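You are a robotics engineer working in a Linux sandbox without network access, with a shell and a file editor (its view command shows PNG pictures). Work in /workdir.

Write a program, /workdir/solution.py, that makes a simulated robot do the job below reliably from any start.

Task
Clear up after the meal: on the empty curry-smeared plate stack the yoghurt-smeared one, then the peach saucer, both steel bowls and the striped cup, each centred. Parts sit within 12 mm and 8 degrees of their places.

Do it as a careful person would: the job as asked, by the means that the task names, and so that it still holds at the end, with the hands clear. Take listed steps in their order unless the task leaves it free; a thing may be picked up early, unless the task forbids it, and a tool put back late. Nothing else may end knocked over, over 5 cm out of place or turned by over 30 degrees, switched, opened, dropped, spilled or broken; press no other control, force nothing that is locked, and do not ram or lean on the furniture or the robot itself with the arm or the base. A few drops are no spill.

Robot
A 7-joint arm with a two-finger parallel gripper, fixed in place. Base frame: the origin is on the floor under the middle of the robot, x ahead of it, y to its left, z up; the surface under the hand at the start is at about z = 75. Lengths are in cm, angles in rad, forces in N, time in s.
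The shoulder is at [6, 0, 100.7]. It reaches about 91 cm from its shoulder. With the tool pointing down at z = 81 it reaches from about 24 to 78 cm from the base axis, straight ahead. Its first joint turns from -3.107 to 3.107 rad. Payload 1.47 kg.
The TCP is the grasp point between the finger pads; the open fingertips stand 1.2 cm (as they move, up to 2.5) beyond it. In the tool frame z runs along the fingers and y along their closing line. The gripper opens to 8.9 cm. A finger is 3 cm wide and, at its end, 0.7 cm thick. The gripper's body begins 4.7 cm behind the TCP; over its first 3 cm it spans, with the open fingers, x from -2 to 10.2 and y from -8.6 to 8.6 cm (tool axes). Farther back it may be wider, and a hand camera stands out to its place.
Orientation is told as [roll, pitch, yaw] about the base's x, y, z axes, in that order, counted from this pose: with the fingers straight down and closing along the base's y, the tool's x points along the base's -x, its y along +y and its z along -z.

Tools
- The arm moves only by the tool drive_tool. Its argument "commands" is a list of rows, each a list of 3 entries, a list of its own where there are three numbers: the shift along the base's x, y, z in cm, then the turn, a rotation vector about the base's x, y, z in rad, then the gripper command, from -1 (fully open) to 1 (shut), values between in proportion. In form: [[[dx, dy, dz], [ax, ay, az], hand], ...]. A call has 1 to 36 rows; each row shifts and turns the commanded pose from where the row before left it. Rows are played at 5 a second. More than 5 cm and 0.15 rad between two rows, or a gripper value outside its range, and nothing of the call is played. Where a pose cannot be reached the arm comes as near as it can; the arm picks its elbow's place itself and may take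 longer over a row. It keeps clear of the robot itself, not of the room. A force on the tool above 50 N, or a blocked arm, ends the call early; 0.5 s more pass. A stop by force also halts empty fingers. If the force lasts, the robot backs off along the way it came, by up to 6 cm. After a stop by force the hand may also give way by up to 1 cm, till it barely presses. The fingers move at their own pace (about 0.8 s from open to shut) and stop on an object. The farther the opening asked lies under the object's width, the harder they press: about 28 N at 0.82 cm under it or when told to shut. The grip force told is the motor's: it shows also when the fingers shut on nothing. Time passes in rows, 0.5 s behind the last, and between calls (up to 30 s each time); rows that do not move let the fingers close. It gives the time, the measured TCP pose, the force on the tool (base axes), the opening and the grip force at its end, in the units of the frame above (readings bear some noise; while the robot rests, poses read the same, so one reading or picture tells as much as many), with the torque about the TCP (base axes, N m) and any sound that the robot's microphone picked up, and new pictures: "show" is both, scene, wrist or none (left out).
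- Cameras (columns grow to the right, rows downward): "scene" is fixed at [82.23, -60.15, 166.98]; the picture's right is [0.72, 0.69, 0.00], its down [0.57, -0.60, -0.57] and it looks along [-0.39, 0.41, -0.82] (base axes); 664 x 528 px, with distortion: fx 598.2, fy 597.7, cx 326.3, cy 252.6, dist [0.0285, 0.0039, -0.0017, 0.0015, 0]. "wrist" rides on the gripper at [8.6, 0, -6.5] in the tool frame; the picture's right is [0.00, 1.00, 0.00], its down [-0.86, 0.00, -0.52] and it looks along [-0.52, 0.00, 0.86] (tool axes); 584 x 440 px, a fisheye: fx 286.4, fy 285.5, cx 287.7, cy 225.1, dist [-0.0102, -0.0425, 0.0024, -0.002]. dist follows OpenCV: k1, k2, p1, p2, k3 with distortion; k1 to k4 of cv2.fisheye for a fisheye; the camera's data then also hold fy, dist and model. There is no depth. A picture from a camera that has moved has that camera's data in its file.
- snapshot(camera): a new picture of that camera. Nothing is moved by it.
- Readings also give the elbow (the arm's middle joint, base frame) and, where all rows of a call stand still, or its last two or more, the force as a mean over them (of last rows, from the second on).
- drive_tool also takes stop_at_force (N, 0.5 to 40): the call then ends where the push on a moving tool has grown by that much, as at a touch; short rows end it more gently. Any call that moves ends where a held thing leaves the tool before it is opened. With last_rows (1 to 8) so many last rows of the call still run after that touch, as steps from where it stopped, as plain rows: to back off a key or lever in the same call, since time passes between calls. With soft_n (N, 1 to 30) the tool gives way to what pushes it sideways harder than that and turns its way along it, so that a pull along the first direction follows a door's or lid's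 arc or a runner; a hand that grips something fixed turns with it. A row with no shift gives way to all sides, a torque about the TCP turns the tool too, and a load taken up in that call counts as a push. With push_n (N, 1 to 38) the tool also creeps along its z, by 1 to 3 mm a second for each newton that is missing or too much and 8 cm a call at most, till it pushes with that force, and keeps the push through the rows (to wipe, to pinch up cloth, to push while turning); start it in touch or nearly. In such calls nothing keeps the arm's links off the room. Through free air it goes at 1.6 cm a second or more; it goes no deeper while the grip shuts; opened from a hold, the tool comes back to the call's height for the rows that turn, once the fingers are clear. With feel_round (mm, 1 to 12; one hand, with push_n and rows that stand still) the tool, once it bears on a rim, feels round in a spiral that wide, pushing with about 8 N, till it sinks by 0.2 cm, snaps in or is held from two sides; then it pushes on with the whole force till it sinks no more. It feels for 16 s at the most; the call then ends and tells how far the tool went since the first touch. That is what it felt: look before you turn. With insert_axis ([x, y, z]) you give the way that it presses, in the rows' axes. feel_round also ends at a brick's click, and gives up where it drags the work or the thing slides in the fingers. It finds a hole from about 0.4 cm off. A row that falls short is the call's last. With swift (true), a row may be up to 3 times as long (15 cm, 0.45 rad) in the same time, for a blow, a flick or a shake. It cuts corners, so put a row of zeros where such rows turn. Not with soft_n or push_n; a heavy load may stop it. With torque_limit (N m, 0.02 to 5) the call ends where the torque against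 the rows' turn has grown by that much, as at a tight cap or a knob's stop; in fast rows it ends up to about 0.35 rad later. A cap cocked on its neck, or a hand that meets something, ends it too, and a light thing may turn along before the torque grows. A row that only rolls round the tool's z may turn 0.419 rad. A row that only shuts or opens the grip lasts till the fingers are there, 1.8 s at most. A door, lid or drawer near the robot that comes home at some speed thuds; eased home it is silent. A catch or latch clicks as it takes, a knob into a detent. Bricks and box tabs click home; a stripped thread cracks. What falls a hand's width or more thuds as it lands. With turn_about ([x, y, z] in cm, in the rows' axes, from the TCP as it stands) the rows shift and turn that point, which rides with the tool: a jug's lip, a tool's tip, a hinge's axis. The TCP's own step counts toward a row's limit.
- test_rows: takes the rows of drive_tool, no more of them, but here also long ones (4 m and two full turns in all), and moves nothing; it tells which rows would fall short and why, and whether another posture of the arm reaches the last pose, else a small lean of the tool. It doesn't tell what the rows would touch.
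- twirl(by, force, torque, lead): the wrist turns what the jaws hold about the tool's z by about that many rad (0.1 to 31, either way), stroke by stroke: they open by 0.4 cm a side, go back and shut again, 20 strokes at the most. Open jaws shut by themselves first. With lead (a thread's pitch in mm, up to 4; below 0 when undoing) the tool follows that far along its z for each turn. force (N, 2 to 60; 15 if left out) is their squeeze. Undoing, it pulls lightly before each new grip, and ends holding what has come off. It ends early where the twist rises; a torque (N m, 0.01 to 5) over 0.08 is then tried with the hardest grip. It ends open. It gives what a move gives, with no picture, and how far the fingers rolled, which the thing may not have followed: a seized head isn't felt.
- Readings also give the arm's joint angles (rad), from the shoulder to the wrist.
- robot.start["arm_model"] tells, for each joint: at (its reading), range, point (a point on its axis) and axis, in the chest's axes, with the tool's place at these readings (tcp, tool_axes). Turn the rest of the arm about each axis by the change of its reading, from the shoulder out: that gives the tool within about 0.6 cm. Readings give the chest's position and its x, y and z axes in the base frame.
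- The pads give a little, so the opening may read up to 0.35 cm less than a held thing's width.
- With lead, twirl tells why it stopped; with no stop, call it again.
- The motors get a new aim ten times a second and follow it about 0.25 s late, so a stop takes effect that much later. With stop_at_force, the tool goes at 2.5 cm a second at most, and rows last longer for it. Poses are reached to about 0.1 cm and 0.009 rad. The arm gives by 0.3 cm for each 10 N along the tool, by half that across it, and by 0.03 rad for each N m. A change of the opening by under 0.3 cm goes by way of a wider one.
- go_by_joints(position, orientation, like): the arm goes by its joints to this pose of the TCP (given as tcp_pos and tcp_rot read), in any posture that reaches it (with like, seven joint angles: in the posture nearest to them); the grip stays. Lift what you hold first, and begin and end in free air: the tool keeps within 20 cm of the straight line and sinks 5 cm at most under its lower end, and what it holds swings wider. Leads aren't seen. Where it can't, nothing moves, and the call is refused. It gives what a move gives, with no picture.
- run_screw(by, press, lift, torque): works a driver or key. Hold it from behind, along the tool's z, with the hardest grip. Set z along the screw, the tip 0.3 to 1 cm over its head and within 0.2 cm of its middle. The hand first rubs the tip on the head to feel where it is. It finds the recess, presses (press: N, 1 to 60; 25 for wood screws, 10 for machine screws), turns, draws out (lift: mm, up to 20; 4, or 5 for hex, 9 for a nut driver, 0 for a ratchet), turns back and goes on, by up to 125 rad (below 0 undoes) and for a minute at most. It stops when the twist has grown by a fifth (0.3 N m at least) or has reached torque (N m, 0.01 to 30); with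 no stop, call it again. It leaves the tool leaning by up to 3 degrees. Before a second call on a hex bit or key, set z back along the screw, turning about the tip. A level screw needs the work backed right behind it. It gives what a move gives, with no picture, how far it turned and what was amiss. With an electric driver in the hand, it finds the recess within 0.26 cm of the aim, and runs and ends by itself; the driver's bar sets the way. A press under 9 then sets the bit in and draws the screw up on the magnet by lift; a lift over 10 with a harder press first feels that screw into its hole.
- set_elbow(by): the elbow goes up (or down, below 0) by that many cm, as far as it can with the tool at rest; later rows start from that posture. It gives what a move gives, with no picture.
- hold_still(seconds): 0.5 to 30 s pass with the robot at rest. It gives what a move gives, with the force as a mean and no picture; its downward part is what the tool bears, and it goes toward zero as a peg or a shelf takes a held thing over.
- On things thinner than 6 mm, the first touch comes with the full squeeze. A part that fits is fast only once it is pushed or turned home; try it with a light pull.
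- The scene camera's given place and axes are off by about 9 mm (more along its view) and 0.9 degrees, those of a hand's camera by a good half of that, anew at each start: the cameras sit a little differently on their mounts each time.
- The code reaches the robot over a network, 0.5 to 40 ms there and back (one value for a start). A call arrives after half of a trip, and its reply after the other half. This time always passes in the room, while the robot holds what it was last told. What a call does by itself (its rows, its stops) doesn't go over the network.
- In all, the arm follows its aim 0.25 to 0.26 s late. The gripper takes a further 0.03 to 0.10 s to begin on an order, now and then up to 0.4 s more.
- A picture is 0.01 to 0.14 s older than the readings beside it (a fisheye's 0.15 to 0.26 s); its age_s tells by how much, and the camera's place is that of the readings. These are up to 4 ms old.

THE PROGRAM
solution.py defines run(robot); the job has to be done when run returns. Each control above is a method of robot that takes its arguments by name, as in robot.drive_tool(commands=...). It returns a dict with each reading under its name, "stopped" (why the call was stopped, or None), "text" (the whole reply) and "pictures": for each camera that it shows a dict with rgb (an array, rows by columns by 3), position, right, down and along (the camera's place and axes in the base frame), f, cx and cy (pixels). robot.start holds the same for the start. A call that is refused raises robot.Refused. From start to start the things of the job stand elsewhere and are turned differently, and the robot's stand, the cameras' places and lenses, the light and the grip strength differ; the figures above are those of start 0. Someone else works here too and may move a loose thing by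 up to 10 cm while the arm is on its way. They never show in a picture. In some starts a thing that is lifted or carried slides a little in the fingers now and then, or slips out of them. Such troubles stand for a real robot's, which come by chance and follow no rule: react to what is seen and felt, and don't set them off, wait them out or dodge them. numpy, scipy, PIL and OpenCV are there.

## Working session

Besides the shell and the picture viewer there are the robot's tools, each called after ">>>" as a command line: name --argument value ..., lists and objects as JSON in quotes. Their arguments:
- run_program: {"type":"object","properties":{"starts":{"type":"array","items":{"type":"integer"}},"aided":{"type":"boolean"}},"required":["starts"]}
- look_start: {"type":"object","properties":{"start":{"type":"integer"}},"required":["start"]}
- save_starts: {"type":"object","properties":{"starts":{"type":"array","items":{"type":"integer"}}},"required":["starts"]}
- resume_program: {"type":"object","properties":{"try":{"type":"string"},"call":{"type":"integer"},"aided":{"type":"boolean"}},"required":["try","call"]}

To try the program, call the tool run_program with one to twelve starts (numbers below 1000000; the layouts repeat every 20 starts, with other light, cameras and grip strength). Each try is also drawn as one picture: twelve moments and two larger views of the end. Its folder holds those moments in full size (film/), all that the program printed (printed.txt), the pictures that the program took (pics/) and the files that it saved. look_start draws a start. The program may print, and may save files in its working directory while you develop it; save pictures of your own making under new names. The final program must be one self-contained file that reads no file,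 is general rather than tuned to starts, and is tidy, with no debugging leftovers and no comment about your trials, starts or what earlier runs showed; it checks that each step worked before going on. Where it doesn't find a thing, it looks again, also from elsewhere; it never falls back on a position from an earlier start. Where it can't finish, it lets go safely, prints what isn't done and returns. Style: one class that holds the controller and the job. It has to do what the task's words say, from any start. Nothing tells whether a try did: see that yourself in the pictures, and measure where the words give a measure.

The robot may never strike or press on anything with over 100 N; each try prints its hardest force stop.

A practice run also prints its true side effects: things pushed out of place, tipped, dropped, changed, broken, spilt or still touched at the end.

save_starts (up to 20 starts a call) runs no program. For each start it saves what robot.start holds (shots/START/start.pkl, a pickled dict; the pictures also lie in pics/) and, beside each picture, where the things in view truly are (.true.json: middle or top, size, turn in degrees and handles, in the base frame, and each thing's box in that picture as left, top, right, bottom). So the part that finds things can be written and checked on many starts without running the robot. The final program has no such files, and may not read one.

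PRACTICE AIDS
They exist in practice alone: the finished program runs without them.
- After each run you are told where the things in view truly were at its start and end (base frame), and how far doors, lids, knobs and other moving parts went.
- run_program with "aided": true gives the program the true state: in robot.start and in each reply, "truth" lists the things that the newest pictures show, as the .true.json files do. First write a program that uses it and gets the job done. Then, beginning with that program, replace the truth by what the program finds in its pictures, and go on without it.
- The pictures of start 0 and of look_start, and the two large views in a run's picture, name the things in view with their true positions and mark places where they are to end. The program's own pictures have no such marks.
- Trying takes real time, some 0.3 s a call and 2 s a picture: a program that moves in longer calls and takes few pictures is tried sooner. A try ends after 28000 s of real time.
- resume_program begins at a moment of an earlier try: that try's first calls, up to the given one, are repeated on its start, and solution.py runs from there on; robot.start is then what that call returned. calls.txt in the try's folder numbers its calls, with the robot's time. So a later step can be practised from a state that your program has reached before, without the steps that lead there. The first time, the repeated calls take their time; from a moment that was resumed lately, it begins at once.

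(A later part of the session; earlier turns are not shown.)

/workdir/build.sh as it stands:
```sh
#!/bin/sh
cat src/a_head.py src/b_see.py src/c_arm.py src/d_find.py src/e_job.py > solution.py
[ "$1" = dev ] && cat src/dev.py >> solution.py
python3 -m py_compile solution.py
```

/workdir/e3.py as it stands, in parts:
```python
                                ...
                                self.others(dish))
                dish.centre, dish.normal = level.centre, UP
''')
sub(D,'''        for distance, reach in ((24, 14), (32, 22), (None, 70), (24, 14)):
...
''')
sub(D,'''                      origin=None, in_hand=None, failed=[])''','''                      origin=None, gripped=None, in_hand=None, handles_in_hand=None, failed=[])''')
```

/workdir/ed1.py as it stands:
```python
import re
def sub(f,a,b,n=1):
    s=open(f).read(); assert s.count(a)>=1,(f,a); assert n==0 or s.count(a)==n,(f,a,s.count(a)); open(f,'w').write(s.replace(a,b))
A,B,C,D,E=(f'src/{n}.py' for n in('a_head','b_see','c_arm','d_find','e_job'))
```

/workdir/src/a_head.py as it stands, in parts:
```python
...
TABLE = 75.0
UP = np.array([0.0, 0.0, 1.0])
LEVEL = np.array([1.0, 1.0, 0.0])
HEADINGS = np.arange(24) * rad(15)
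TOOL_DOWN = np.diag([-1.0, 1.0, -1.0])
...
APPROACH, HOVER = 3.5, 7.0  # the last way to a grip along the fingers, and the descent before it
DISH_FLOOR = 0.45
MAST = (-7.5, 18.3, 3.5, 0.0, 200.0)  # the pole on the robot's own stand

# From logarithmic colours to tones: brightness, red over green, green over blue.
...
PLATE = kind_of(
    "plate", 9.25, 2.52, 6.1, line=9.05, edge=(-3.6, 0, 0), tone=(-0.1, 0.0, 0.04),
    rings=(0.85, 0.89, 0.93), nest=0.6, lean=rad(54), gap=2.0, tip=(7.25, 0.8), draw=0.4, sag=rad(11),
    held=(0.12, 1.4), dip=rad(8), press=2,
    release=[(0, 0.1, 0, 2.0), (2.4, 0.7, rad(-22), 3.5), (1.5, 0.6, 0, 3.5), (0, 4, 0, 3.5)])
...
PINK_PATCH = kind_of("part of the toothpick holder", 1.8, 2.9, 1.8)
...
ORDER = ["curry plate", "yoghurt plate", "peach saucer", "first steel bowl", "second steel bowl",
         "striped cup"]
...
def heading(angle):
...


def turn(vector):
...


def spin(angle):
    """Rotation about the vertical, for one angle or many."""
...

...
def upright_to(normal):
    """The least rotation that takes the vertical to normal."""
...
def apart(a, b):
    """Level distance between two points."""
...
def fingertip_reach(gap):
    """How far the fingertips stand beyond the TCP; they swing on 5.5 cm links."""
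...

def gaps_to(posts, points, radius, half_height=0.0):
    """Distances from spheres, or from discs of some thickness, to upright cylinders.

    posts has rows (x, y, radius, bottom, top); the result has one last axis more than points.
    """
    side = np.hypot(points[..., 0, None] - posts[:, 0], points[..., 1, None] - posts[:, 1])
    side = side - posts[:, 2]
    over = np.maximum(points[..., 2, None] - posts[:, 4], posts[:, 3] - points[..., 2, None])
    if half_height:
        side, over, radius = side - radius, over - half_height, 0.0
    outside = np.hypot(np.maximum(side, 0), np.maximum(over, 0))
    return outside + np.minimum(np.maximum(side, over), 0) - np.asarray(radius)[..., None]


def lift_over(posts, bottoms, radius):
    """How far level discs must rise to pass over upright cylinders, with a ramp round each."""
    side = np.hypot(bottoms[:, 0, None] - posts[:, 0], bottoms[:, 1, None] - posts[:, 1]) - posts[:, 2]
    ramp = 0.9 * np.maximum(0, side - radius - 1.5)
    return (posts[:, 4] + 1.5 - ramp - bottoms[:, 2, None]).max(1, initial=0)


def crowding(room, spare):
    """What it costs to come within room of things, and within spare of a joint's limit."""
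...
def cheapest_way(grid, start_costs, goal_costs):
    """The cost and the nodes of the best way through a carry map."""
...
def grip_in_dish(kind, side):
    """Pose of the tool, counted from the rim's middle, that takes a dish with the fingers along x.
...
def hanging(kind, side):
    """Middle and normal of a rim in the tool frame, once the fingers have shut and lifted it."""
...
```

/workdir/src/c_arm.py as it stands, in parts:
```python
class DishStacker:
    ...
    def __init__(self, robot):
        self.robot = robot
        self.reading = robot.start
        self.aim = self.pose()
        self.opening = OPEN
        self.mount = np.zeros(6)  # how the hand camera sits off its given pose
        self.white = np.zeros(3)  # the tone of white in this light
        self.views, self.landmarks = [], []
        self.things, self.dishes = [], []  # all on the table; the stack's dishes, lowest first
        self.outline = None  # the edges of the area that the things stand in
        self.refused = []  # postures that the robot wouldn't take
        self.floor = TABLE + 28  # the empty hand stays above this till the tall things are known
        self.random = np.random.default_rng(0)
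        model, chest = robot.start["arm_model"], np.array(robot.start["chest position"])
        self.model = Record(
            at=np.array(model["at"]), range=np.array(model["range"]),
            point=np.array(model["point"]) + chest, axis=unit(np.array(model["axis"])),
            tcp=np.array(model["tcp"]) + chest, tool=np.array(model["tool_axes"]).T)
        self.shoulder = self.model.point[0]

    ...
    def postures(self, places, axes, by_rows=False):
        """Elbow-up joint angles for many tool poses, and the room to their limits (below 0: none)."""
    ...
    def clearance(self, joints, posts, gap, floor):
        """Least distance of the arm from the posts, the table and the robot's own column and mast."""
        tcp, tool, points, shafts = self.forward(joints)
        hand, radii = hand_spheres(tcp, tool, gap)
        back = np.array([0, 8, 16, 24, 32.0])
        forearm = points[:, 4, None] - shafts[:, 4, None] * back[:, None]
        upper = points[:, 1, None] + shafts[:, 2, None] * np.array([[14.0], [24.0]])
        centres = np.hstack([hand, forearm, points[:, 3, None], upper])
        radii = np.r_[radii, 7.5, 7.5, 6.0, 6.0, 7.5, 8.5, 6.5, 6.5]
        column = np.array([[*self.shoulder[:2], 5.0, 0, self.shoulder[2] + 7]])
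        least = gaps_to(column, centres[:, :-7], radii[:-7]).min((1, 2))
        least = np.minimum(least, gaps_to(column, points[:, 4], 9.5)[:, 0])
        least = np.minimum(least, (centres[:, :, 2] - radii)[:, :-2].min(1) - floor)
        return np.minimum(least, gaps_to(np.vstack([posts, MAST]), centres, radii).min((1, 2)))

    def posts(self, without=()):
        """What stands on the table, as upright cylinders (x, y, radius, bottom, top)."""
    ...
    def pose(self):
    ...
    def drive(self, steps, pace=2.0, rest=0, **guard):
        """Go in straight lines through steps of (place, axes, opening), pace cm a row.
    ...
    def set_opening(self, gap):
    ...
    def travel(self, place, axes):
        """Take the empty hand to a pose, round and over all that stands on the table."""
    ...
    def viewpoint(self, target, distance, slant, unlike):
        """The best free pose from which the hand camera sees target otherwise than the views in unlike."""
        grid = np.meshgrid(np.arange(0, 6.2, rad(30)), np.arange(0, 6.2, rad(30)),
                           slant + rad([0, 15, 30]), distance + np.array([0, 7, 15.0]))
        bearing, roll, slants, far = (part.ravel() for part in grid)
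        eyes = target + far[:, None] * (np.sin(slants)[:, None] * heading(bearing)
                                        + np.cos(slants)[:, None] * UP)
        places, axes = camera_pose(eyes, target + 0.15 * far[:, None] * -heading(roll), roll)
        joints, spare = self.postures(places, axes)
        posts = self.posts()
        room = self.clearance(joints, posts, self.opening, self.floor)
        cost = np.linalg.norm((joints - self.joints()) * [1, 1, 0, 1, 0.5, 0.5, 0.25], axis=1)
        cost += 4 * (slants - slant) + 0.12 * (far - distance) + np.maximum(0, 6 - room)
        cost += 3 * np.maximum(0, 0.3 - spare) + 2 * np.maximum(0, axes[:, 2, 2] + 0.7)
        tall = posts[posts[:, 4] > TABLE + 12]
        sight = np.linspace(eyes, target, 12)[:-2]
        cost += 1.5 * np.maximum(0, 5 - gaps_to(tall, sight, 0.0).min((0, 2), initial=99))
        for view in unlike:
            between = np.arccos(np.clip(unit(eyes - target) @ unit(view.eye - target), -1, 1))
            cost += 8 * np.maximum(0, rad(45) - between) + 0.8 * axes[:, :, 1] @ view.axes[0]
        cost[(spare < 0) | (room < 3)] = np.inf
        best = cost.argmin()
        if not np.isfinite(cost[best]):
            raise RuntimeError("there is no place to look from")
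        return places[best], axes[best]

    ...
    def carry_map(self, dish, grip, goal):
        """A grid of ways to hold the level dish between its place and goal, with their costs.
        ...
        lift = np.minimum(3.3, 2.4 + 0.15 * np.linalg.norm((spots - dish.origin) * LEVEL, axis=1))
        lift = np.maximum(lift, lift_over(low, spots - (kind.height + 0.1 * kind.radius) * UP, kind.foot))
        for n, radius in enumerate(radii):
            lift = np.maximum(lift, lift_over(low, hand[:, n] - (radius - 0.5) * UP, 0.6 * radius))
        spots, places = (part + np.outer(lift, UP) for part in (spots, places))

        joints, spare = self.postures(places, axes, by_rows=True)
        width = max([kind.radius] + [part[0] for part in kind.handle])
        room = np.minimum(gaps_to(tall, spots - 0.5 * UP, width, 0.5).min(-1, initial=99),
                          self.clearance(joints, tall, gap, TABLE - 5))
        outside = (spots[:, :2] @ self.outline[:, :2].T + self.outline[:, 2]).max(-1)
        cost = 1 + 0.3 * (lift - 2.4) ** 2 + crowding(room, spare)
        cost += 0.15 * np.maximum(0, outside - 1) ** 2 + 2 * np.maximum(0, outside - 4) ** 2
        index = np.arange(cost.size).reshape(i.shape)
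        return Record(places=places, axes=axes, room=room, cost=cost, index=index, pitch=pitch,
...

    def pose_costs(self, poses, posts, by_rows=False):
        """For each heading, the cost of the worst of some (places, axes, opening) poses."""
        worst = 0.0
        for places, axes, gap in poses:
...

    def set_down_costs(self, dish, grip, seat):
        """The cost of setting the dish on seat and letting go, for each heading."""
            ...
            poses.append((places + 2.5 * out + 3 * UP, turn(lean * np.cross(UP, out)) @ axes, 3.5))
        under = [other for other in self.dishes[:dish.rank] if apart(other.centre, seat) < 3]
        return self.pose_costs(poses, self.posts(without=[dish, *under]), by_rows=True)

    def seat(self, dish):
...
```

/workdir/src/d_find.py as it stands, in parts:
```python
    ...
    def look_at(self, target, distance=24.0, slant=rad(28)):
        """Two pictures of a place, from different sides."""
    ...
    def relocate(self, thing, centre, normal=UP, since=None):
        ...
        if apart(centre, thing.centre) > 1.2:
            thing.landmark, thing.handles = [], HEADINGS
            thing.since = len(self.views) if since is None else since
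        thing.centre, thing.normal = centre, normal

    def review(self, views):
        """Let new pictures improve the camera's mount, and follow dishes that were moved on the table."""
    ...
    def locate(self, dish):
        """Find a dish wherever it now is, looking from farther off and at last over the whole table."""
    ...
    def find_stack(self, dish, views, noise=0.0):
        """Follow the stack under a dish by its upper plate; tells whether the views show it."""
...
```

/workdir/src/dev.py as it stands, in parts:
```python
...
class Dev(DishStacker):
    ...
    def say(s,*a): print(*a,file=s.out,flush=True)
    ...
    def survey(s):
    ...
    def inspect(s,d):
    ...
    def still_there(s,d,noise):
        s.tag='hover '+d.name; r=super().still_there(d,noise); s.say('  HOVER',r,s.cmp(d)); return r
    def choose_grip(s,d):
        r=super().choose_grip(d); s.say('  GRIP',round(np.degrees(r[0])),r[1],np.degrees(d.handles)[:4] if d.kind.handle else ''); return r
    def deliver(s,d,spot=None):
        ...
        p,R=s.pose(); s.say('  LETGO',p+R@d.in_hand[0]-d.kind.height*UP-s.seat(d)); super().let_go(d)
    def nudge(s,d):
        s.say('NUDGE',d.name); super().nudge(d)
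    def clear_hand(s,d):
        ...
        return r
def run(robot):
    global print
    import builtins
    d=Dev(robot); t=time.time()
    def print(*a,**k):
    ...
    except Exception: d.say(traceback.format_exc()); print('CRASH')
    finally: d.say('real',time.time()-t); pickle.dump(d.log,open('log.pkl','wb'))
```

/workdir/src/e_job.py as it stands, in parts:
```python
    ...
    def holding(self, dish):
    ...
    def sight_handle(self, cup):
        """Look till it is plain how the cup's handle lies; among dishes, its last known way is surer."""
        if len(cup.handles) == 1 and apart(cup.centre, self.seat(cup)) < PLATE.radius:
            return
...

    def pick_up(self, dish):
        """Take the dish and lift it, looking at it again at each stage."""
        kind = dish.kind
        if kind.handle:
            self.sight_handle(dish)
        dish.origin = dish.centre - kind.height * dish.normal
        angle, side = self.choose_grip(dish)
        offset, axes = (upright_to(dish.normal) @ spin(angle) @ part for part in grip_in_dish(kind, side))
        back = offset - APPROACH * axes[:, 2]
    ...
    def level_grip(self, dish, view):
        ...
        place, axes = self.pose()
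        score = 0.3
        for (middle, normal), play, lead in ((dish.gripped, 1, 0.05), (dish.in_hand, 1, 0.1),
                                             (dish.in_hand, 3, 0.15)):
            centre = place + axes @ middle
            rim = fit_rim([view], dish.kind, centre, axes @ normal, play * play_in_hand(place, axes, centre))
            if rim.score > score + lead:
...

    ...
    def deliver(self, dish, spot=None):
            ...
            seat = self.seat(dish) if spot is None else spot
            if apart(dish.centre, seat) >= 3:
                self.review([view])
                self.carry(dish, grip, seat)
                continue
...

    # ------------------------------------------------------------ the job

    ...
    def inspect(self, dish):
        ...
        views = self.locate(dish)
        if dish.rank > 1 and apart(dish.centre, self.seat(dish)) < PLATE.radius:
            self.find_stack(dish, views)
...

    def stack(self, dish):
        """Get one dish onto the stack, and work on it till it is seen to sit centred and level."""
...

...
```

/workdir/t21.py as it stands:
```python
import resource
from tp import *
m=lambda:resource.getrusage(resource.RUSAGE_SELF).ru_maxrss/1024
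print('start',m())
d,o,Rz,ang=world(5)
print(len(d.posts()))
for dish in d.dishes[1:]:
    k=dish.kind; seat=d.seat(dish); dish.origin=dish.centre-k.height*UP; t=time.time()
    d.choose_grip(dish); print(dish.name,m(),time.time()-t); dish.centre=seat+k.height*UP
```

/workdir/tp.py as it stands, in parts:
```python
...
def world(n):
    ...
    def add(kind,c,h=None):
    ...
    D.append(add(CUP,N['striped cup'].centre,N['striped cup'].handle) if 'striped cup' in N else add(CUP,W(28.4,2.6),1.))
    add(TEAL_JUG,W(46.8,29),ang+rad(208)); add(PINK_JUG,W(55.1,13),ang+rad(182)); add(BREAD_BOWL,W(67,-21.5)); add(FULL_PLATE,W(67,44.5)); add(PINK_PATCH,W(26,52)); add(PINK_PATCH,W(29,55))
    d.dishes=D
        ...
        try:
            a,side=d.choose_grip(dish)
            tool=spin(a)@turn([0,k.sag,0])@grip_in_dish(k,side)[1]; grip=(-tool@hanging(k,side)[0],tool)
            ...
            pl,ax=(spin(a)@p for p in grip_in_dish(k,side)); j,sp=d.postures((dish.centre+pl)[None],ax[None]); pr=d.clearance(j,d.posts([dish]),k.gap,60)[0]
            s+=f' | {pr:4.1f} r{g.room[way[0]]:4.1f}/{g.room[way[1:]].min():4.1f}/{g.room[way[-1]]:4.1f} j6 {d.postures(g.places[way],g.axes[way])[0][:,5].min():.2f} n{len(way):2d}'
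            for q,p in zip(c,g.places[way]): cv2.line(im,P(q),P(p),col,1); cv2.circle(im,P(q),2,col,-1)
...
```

```bash
cd /workdir; cp -r src bak/src_013; cat > e7.py <<'E'
from ed1 import *
# ---- lean distances
s=open(A).read()
a=s.index('def gaps_to'); b=s.index('def lift_over')
s=s[:a]+'''def gap_to(posts, points, radius, half_height=0.0):
    """Least distances of spheres, or of level discs of some thickness, from upright cylinders.

    posts has rows (x, y, radius, bottom, top).
    """
    least = np.full(points.shape[:-1], np.inf)
    for x, y, size, bottom, top in posts:
        side = np.hypot(points[..., 0] - x, points[..., 1] - y) - size - (radius if half_height else 0)
        over = np.maximum(points[..., 2] - top, bottom - points[..., 2]) - half_height
        outside = np.hypot(np.maximum(side, 0), np.maximum(over, 0))
        least = np.minimum(least, outside + np.minimum(np.maximum(side, over), 0))
    return least if half_height else least - radius


'''+s[b:]
open(A,'w').write(s)
sub(C,'''        least = gaps_to(column, centres[:, :-7], radii[:-7]).min((1, 2))
        least = np.minimum(least, gaps_to(column, points[:, 4], 9.5)[:, 0])
''','''        least = gap_to(column, centres[:, :-7], radii[:-7]).min(1)
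        least = np.minimum(least, gap_to(column, points[:, 4], 9.5))
''')
sub(C,'gaps_to(np.vstack([posts, MAST]), centres, radii).min((1, 2))','gap_to([*posts, MAST], centres, radii).min(1)')
sub(C,'gaps_to(tall, sight, 0.0).min((0, 2), initial=99)','gap_to(tall, sight, 0.0).min(0)')
sub(C,'''        room = np.minimum(gaps_to(tall, spots - 0.5 * UP, width, 0.5).min(-1, initial=99),
                          self.clearance(joints, tall, gap, TABLE - 5))
        outside = (spots[:, :2] @ self.outline[:, :2].T + self.outline[:, 2]).max(-1)
        cost = 1 + 0.3 * (lift - 2.4) ** 2 + crowding(room, spare)
        cost += 0.15 * np.maximum(0, outside - 1) ** 2 + 2 * np.maximum(0, outside - 4) ** 2
''','''        room = np.minimum(gap_to(tall, spots - 0.5 * UP, width, 0.5),
                          self.clearance(joints, tall, gap, TABLE - 5))
        cost = 1 + 0.3 * (lift - 2.4) ** 2 + crowding(room, spare) + self.straying(spots)
''')
sub(C,'''    def pose_costs(self''','''    def straying(self, spots):
        """The cost of being outside the area that the things stand in."""
        outside = (spots[:, :2] @ self.outline[:, :2].T + self.outline[:, 2]).max(-1)
        return 0.15 * np.maximum(0, outside - 1) ** 2 + 2 * np.maximum(0, outside - 4) ** 2

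    def pose_costs(self''')
sub(C,'''        under = [other for other in self.dishes[:dish.rank] if apart(other.centre, seat) < 3]
        return self.pose_costs(poses, self.posts(without=[dish, *under]), by_rows=True)
''','''        return self.pose_costs(poses, self.posts(without=self.with_those_under(dish, seat)), by_rows=True)

    def with_those_under(self, dish, place):
        """A dish, and those of the stack on which it rests when it is at place."""
        lower = self.dishes[:dish.rank]
        return [dish] + [other for other in lower if apart(other.centre, place) < PLATE.radius]
''')
s=open(C).read()
a=s.index('    def choose_grip')
s=s[:a]+'''    def on_stack(self, dish):
        return apart(dish.centre, self.seat(dish)) < PLATE.radius

    def grip_costs(self, dish, centre, side):
        """For each heading, the cost of bringing the fingers round a dish that stands at centre."""
        kind, turns = dish.kind, upright_to(dish.normal) @ spin(HEADINGS)
        place, axes = grip_in_dish(kind, side)
        places, tools = centre + turns @ place, turns @ axes
        back = places - APPROACH * tools[:, :, 2]
        return self.pose_costs([(part, tools, kind.gap) for part in (places, back, back + HOVER * UP)],
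                               self.posts(without=self.with_those_under(dish, centre)))

    def choose_grip(self, dish):
        """The best way to take a dish, given the room at both ends and between: (cost, heading, side)."""
        kind, seat = dish.kind, self.seat(dish)
        choices = []
        for side in (1, -1) if kind.tip else (0, 1, -1):
            costs = self.grip_costs(dish, dish.centre, side)
            for failed in dish.failed:
                costs += 5000 * np.maximum(0, np.cos(HEADINGS - failed) - 0.7)
            if kind.handle:
                across = abs(np.cos(HEADINGS[:, None] - dish.handles)).max(1)
                costs += np.where(across < 0.75, 100 * across ** 2 + 40 * abs(side), np.inf)
            elif self.on_stack(dish):  # a finger gets under the side that overhangs
                overhang = (dish.centre - seat) * LEVEL
                costs += 40 * (np.linalg.norm(overhang) - heading(HEADINGS) @ overhang)
            tool = turn([0, kind.sag, 0]) @ grip_in_dish(kind, side)[1]
            grip = -tool @ hanging(kind, side)[0], tool
            grid = self.carry_map(dish, grip, seat)
            grid.cost[grid.starts] = np.minimum(grid.cost[grid.starts], 200)
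            total, way = cheapest_way(grid, costs, self.set_down_costs(dish, grip, seat))
            first = way[0] % len(HEADINGS)
            choices.append((total, costs[first] if np.isfinite(total) else np.inf, HEADINGS[first], side))
        return min(choices)[1:]

    def freer_spot(self, dish):
        """The place to which a hemmed-in dish is best slid, and the cost of taking it from there."""
        kind = dish.kind
        shifts = np.vstack([far * heading(HEADINGS[::2]) for far in (3, 5.5, 8)])
        ways = dish.centre - kind.height / 2 * UP + np.linspace(0, 1, 6)[:, None, None] * shifts
        room = gap_to(self.posts(without=[dish]), ways, kind.radius, kind.height / 2)
        costs = 15 * np.linalg.norm(shifts, axis=1) + 50 * self.straying(ways[-1])
        costs += 10 * crowding(room[-1], 1.0)
        costs[room.min(0) < np.minimum(1.5, room[0] - 0.1)] = np.inf
        for n in np.flatnonzero(np.isfinite(costs)):
            costs[n] += min(self.grip_costs(dish, dish.centre + shifts[n], side).min() for side in (1, -1))
        return dish.centre + shifts[costs.argmin()], costs.min()
'''
open(C,'w').write(s)

sub(D,"origin=None, gripped=None, in_hand=None, handles_in_hand=None, failed=[])","origin=np.r_[centre[:2], TABLE], gripped=None, in_hand=None, handles_in_hand=None,\n                      failed=[], mends=0, slides=0)")
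sub(D,"thing.landmark, thing.handles = [], HEADINGS\n","thing.landmark, thing.failed, thing.handles = [], [], HEADINGS\n")
sub(D,'''                dish.centre, dish.normal = level.centre, UP
''','''                dish.centre, dish.normal, dish.origin = level.centre, UP, level.centre - dish.kind.height * UP
''')

sub(E,"if len(cup.handles) == 1 and apart(cup.centre, self.seat(cup)) < PLATE.radius:","if len(cup.handles) == 1 and self.on_stack(cup):")
sub(E,'''        """Take the dish and lift it, looking at it again at each stage."""
        kind = dish.kind
        if kind.handle:
            self.sight_handle(dish)
        dish.origin = dish.centre - kind.height * dish.normal
        angle, side = self.choose_grip(dish)
''','''        """Take the dish and lift it, looking at it again at each stage."""
        kind = dish.kind
        angle, side = self.prepare_grip(dish)
''')
sub(E,'''    def pick_up(self''','''    def prepare_grip(self, dish):
        """The heading and side of the grip on a dish; one that is hemmed in is first slid clear."""
        if dish.kind.handle:
            self.sight_handle(dish)
        cost, angle, side = self.choose_grip(dish)
        if cost > HEMMED_IN and dish.kind.tip and not self.on_stack(dish):
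            spot, cost_there = self.freer_spot(dish)
            if cost_there < cost:
                self.nudge(dish, spot)
                dish.centre, dish.landmark, dish.failed, dish.since = spot, [], [], len(self.views)
                self.locate(dish)
                cost, angle, side = self.choose_grip(dish)
        if cost > TOO_TIGHT:
            dish.failed = []
            raise RuntimeError(f"there is no room to take the {dish.name}")
        return angle, side

    def pick_up(self''')
sub(A,'''DISH_FLOOR = 0.45
''','''DISH_FLOOR = 0.45
HEMMED_IN, TOO_TIGHT = 500, 5000  # costs of a grip: with under 1 cm to spare, and touching something
''')
sub(E,'''        score = 0.3
        for (middle, normal), play, lead in ((dish.gripped, 1, 0.05), (dish.in_hand, 1, 0.1),
                                             (dish.in_hand, 3, 0.15)):
            centre = place + axes @ middle
''','''        guesses = [(dish.gripped, 0, 1, 0.05), (dish.in_hand, 0, 1, 0.1), (dish.in_hand, 0, 3, 0.15)]
        guesses += [(dish.gripped, drop, 1.5, 0.2) for drop in (1, 2, 3)]
        score = 0.3
        for (middle, normal), drop, play, lead in guesses:
            centre = place + axes @ middle - drop * UP
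''')
sub(E,'''            if apart(dish.centre, seat) >= 3:
                self.review([view])
''','''            slid = np.linalg.norm(dish.in_hand[0] - dish.gripped[0]) > 1.5 and spot is None
            if slid and dish.slides < 2 and apart(dish.centre, dish.origin) < apart(dish.centre, seat):
                dish.slides += 1
                raise RuntimeError(f"the {dish.name} has slid in the fingers")
            if apart(dish.centre, seat) >= 3:
                self.review([view])
''')
s=open(E).read()
a=s.index('    def nudge'); b=s.index('    # ------------------------------------------------------------ the job')
s=s[:a]+'''    def nudge(self, dish, goal):
        """Press on the floor of a dish with the shut fingers, and draw it to goal."""
        floor = dish.centre - (dish.kind.height - DISH_FLOOR) * dish.normal
        shift = (goal - floor) * LEVEL
        place = floor + fingertip_reach(0.3) * UP
        places, tools = np.tile(place, (len(HEADINGS), 1)), spin(HEADINGS) @ TOOL_DOWN
        costs = self.pose_costs([(places + way, tools, 0.3) for way in (HOVER * UP, 0 * UP, shift)],
                                self.posts(without=self.with_those_under(dish, floor)))
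        if not costs.min() < TOO_TIGHT:
            raise RuntimeError(f"there is no room to press on the {dish.name}")
        axes = tools[(costs - 3 * tools[:, :, 0] @ self.pose()[1][:, 0]).argmin()]
        self.set_opening(0.3)
        self.travel(place + HOVER * UP, axes)
        if not self.on_stack(dish) and not self.still_there(dish, 1.2):
            raise RuntimeError(f"the {dish.name} has been moved")
        self.drive([(place + 1.2 * UP, axes, 0.3)], pace=0.5, stop_at_force=3)
        if not self.drive([(place - 1.0 * UP, axes, 0.3)], pace=0.2, stop_at_force=3):
            raise RuntimeError(f"the fingers didn't meet the {dish.name}")
        self.shift(shift, pace=max(0.15, apart(goal, floor) / 30), rest=4, push_n=6)
        self.aim = self.pose()
        self.drive([(self.aim[0] + 0.3 * UP, axes, 1.2)], rest=2)
        self.shift(HOVER * UP, pace=1.0)

    def clear_hand(self, dish):
        """After a trouble: put back what the hand holds, or else set it down, and draw the hand away."""
        for _ in range(2):
            if dish.in_hand and self.holding(dish):
                with suppress(RuntimeError):
                    self.shift(UP, pace=1.0, rest=1)
                with suppress(RuntimeError):
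                    return self.deliver(dish, dish.origin)
        if dish.in_hand and self.holding(dish):
            with suppress(RuntimeError):
                self.shift(-12 * UP, pace=0.4, stop_at_force=2)
        place, axes = self.aim = self.pose()
        if dish.in_hand:
            dish.centre = place + axes @ dish.in_hand[0]
            dish.centre[2] = (self.seat(dish)[2] if self.on_stack(dish) else TABLE) + dish.kind.height
            dish.normal, dish.in_hand, dish.handles, dish.since = UP, None, HEADINGS, len(self.views)
        self.set_opening(max(self.opening, dish.kind.gap))
        if place[2] < TABLE + 12:
            self.shift(-2.5 * axes[:, 2], pace=0.5, stop_at_force=8)
            self.shift(HOVER * UP, pace=0.5, stop_at_force=8)

'''+s[b:]
s=s.replace("if dish.rank > 1 and apart(dish.centre, self.seat(dish)) < PLATE.radius:","if dish.rank > 1 and self.on_stack(dish):")
a=s.index('    def stack(self'); b=s.index('\n\ndef run(robot)')
s=s[:a]+'''    def work_on(self, dish):
        """Look at a dish and do the next thing for it.

        Gives 1 if it sits centred and level, -1 if the dish under it is to be seen to again, else 0.
        """
        off, lean = self.inspect(dish)
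        if off < min(0.7 + 0.08 * dish.mends, 0.95) and lean < min(4.2 + 0.8 * dish.mends, 6.5):
            return 1
        if self.on_stack(dish):
            dish.mends += 1
            slight = off < (4 if dish.kind.tip else 1.5) and dish.mends % 4 > 0
            if dish.kind.tip and (slight or dish.rank == 1 and off < 4):
                self.nudge(dish, self.seat(dish))
                return 0
            if not slight and dish.rank > 1:
                self.pick_up(dish)
                self.deliver(dish, dish.origin)
                return -1
        elif self.disturbed and dish.rank > 1:
            self.disturbed = False
            return -1
        self.pick_up(dish)
        self.deliver(dish)
        return 0

    def recover(self, dish):
        """Free the hand after a trouble; if a dish was in it, the stack may have been disturbed."""
        self.disturbed = self.disturbed or dish.in_hand is not None
        self.clear_hand(dish)
        if self.disturbed:
            self.find_stack(dish, self.look_at(self.seat(dish), 30))

    def run(self):
        rank, troubles = 1, 0
        try:
            self.survey()
        except RuntimeError as trouble:
            print(f"Nothing is stacked: {trouble}.")
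            return
        for _ in range(50):
            dish = self.dishes[rank]
            try:
                rank += self.work_on(dish)
            except RuntimeError as trouble:
                print(f"{dish.name}: {trouble}")
                troubles += 1
                for _ in range(2):
                    with suppress(RuntimeError):
                        self.recover(dish)
                        break
            if rank == len(self.dishes):
                print("All dishes are stacked on the curry plate.")
                return
            if troubles == 14:
                break
        print(f"Not stacked: {', '.join(ORDER[rank:])}.")
'''+s[b:]
open(E,'w').write(s)
sub(C,"        self.refused = []","        self.disturbed = False  # whether a mishap may have shifted the dishes on the stack\n        self.refused = []")
sub('src/dev.py',"round(np.degrees(r[0])),r[1],","round(np.degrees(r[1])),r[2],'cost',round(min(r[0],1e6)),")
sub('src/dev.py',"""    def nudge(s,d):
        s.say('NUDGE',d.name); super().nudge(d)""","""    def nudge(s,d,goal):
        s.say('NUDGE',d.name,(goal-d.centre)[:2]); super().nudge(d,goal)""")
sub('src/dev.py',"d.say('real',time.time()-t)","d.say('real',time.time()-t,'MB',__import__('resource').getrusage(0).ru_maxrss//1024)")
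sub('tp.py',"a,side=d.choose_grip(dish)","""cost,a,side=d.choose_grip(dish)
            if cost>HEMMED_IN and k.tip:
                sp_,c2=d.freer_spot(dish); s+=f' SLIDE {min(cost,1e5):.0f}>{c2:.0f} {(Rz.T@(sp_-dish.centre))[:2]}'; dish.centre=sp_; cost,a,side=d.choose_grip(dish)""")
sub('tp.py',"s+=f' | {pr:4.1f} r{g.room[way[0]]:4.1f}/{g.room[way[1:]].min():4.1f}/{g.room[way[-1]]:4.1f} j6 {d.postures(g.places[way],g.axes[way])[0][:,5].min():.2f} n{len(way):2d}'","s+=f' | c{min(cost,9999):4.0f} {pr:4.1f} r{g.room[way].min():4.1f}'")
sub('tp.py',"add(PINK_PATCH,W(26,52)); add(PINK_PATCH,W(29,55))","[add(PINK_PATCH,W(*p)) for p in((26.1,52.3),(28.1,53.5),(26.9,55),(28.9,56))]")
E
python3 e7.py && sh build.sh dev && python3 t21.py && python3 tp.py
```

```text
start 96.87109375
35
yoghurt plate 137.984375 1.0432875156402588
peach saucer 137.984375 1.030210256576538
first steel bowl 200.61328125 2.6994402408599854
second steel bowl 229.13671875 3.4357526302337646
striped cup 229.13671875 2.608229160308838
 0 a -45 | c   0  5.1 r-1.0 | c  40  2.4 r 4.8 | c  25  2.7 r 3.8 | c   0  8.4 r 3.4 | c   1  6.9 r 4.1 17
 1 a -45 | c   8  5.1 r-1.0 | c   0  4.0 r 3.9 | c   6  3.8 r 3.5 | c   0  9.1 r 2.9 | c   1  6.8 r 3.6 17
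 2 a   0 | c  30  2.6 r-1.0 SLIDE 4728>85 [2.6 1.5] | c  39  2.4 r 3.6 | c  25  2.7 r 3.1 | c   0  8.7 r 3.3 | c  87  4.7 r 3.7 19
 3 a   0 | c  30  2.6 r-1.0 | c  37  2.4 r 3.0 | c  25  2.7 r 3.4 | c   0  7.1 r 3.1 | c  68  6.7 r 3.0 17
 4 a   0 | c  30  2.6 r-1.0 | c  29  2.6 r 3.0 | c  25  2.7 r 3.5 | c   0  5.3 r 3.2 | c  83  4.0 r 3.2 18
 5 a -45 | c   0  4.0 r-1.0 | c 156  1.2 r 3.5 | c  25  2.7 r 3.8 | c   0  5.5 r 4.2 | c   1  6.9 r 4.1 16
 6 a -45 | c   9  5.1 r-1.0 | c   2  3.6 r 3.4 | c  25  2.7 r 3.8 | c   0  5.9 r 3.1 | c   1  6.8 r 4.1 17
 7 a   0 | c  30  2.6 r-1.0 SLIDE 970>59 [2.6 1.5] | c  13  3.1 r 3.5 | c   0  4.0 r 2.6 | c   0  8.4 r 3.5 | c  74  6.2 r 3.7 20
 8 a   0 | c  30  2.6 r-1.0 | c   0  4.7 r 3.0 | c  53  2.7 r 3.4 | c   0  9.0 r 3.7 | c  68  6.7 r 3.0 19
 9 a   0 | c  30  2.6 r-1.0 | c  23  2.8 r 3.6 | c  25  2.7 r 3.7 | c   0  6.4 r 3.6 | c  80  6.2 r 3.7 18
10 a   0 | c  31  2.6 r-1.0 | c  69  1.9 r 3.3 | c  17  2.9 r 2.8 | c   0  5.4 r 3.2 | c  80  6.2 r 3.7 18
11 a -45 | c   0  4.0 r-1.0 | c  44  2.4 r 3.5 | c  25  2.7 r 3.3 | c   0  7.4 r 3.2 | c   1  6.9 r 3.7 18
12 a -45 | c   0  5.1 r-1.0 | c  22  2.8 r 5.0 | c  25  2.7 r 3.5 | c   0  8.9 r 3.6 | c  14  7.8 r 3.7 17
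13 a -45 | c   0  5.1 r-1.0 SLIDE 1027>74 [2.9  0.78] | c  29  2.6 r 4.7 | c  13  3.8 r 3.5 | c   0  7.5 r 3.7 | c   1  6.9 r 3.6 19
14 a   0 | c  30  2.6 r-1.0 | c   1  3.8 r 3.0 | c  25  2.7 r 3.0 | c   0  8.3 r 3.2 | c  68  6.7 r 3.0 19
15 a -45 | c  19  5.1 r-1.0 | c   0  4.5 r 3.7 | c   0  4.0 r 2.1 | c   0  7.7 r 3.2 | c  52  6.3 r 3.6 18
16 a -90 | c   0  5.1 r-1.0 SLIDE 676>54 [2.6 1.5] | c   7  3.3 r 3.4 | c  20  2.9 r 3.7 | c   0  7.4 r 3.4 | c  58  6.6 r 3.8 20
17 a -45 | c   0  5.1 r-1.0 | c  24  2.7 r 5.0 | c  25  2.7 r 3.6 | c   0  7.9 r 3.6 | c  52  6.0 r 3.7 19
18 a   0 | c  30  2.6 r-1.0 SLIDE 10897>88 [ 4.76 -2.75] | c   0  4.5 r 3.6 | c  25  2.7 r 2.6 | c   0  6.2 r 3.3 | c  84  5.2 r 3.8 19
19 a -45 | c   9  5.1 r-1.0 | c   1  3.8 r 3.5 | c  25  2.7 r 3.7 | c   0  8.5 r 3.1 | c   1  6.8 r 3.6 18
```

```bash
cd /workdir; python3 - <<'E'
from ed1 import *
sub(E,'''6.5):
            return 1
''','''6.5):
            self.disturbed = False
            return 1
''')
E
sh build.sh dev; sed -n '/def work_on/,/^def run/p' src/e_job.py | head -80; awk 'length>110' solution.py | wc -l
```

```text
    def work_on(self, dish):
        """Look at a dish and do the next thing for it.

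        Gives 1 if it sits centred and level, -1 if the dish under it is to be seen to again, else 0.
        """
        off, lean = self.inspect(dish)
        if off < min(0.7 + 0.08 * dish.mends, 0.95) and lean < min(4.2 + 0.8 * dish.mends, 6.5):
            self.disturbed = False
            return 1
        if self.on_stack(dish):
            dish.mends += 1
            slight = off < (4 if dish.kind.tip else 1.5) and dish.mends % 4 > 0
            if dish.kind.tip and (slight or dish.rank == 1 and off < 4):
                self.nudge(dish, self.seat(dish))
                return 0
            if not slight and dish.rank > 1:
                self.pick_up(dish)
                self.deliver(dish, dish.origin)
                return -1
        elif self.disturbed and dish.rank > 1:
            self.disturbed = False
            return -1
        self.pick_up(dish)
        self.deliver(dish)
        return 0

    def recover(self, dish):
        """Free the hand after a trouble; if a dish was in it, the stack may have been disturbed."""
        self.disturbed = self.disturbed or dish.in_hand is not None
        self.clear_hand(dish)
        if self.disturbed:
            self.find_stack(dish, self.look_at(self.seat(dish), 30))

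    def run(self):
        rank, troubles = 1, 0
        try:
            self.survey()
        except RuntimeError as trouble:
            print(f"Nothing is stacked: {trouble}.")
            return
        for _ in range(50):
            dish = self.dishes[rank]
            try:
                rank += self.work_on(dish)
            except RuntimeError as trouble:
                print(f"{dish.name}: {trouble}")
                troubles += 1
                for _ in range(2):
                    with suppress(RuntimeError):
                        self.recover(dish)
                        break
            if rank == len(self.dishes):
                print("All dishes are stacked on the curry plate.")
                return
            if troubles == 14:
                break
        print(f"Not stacked: {', '.join(ORDER[rank:])}.")


def run(robot):
10
```

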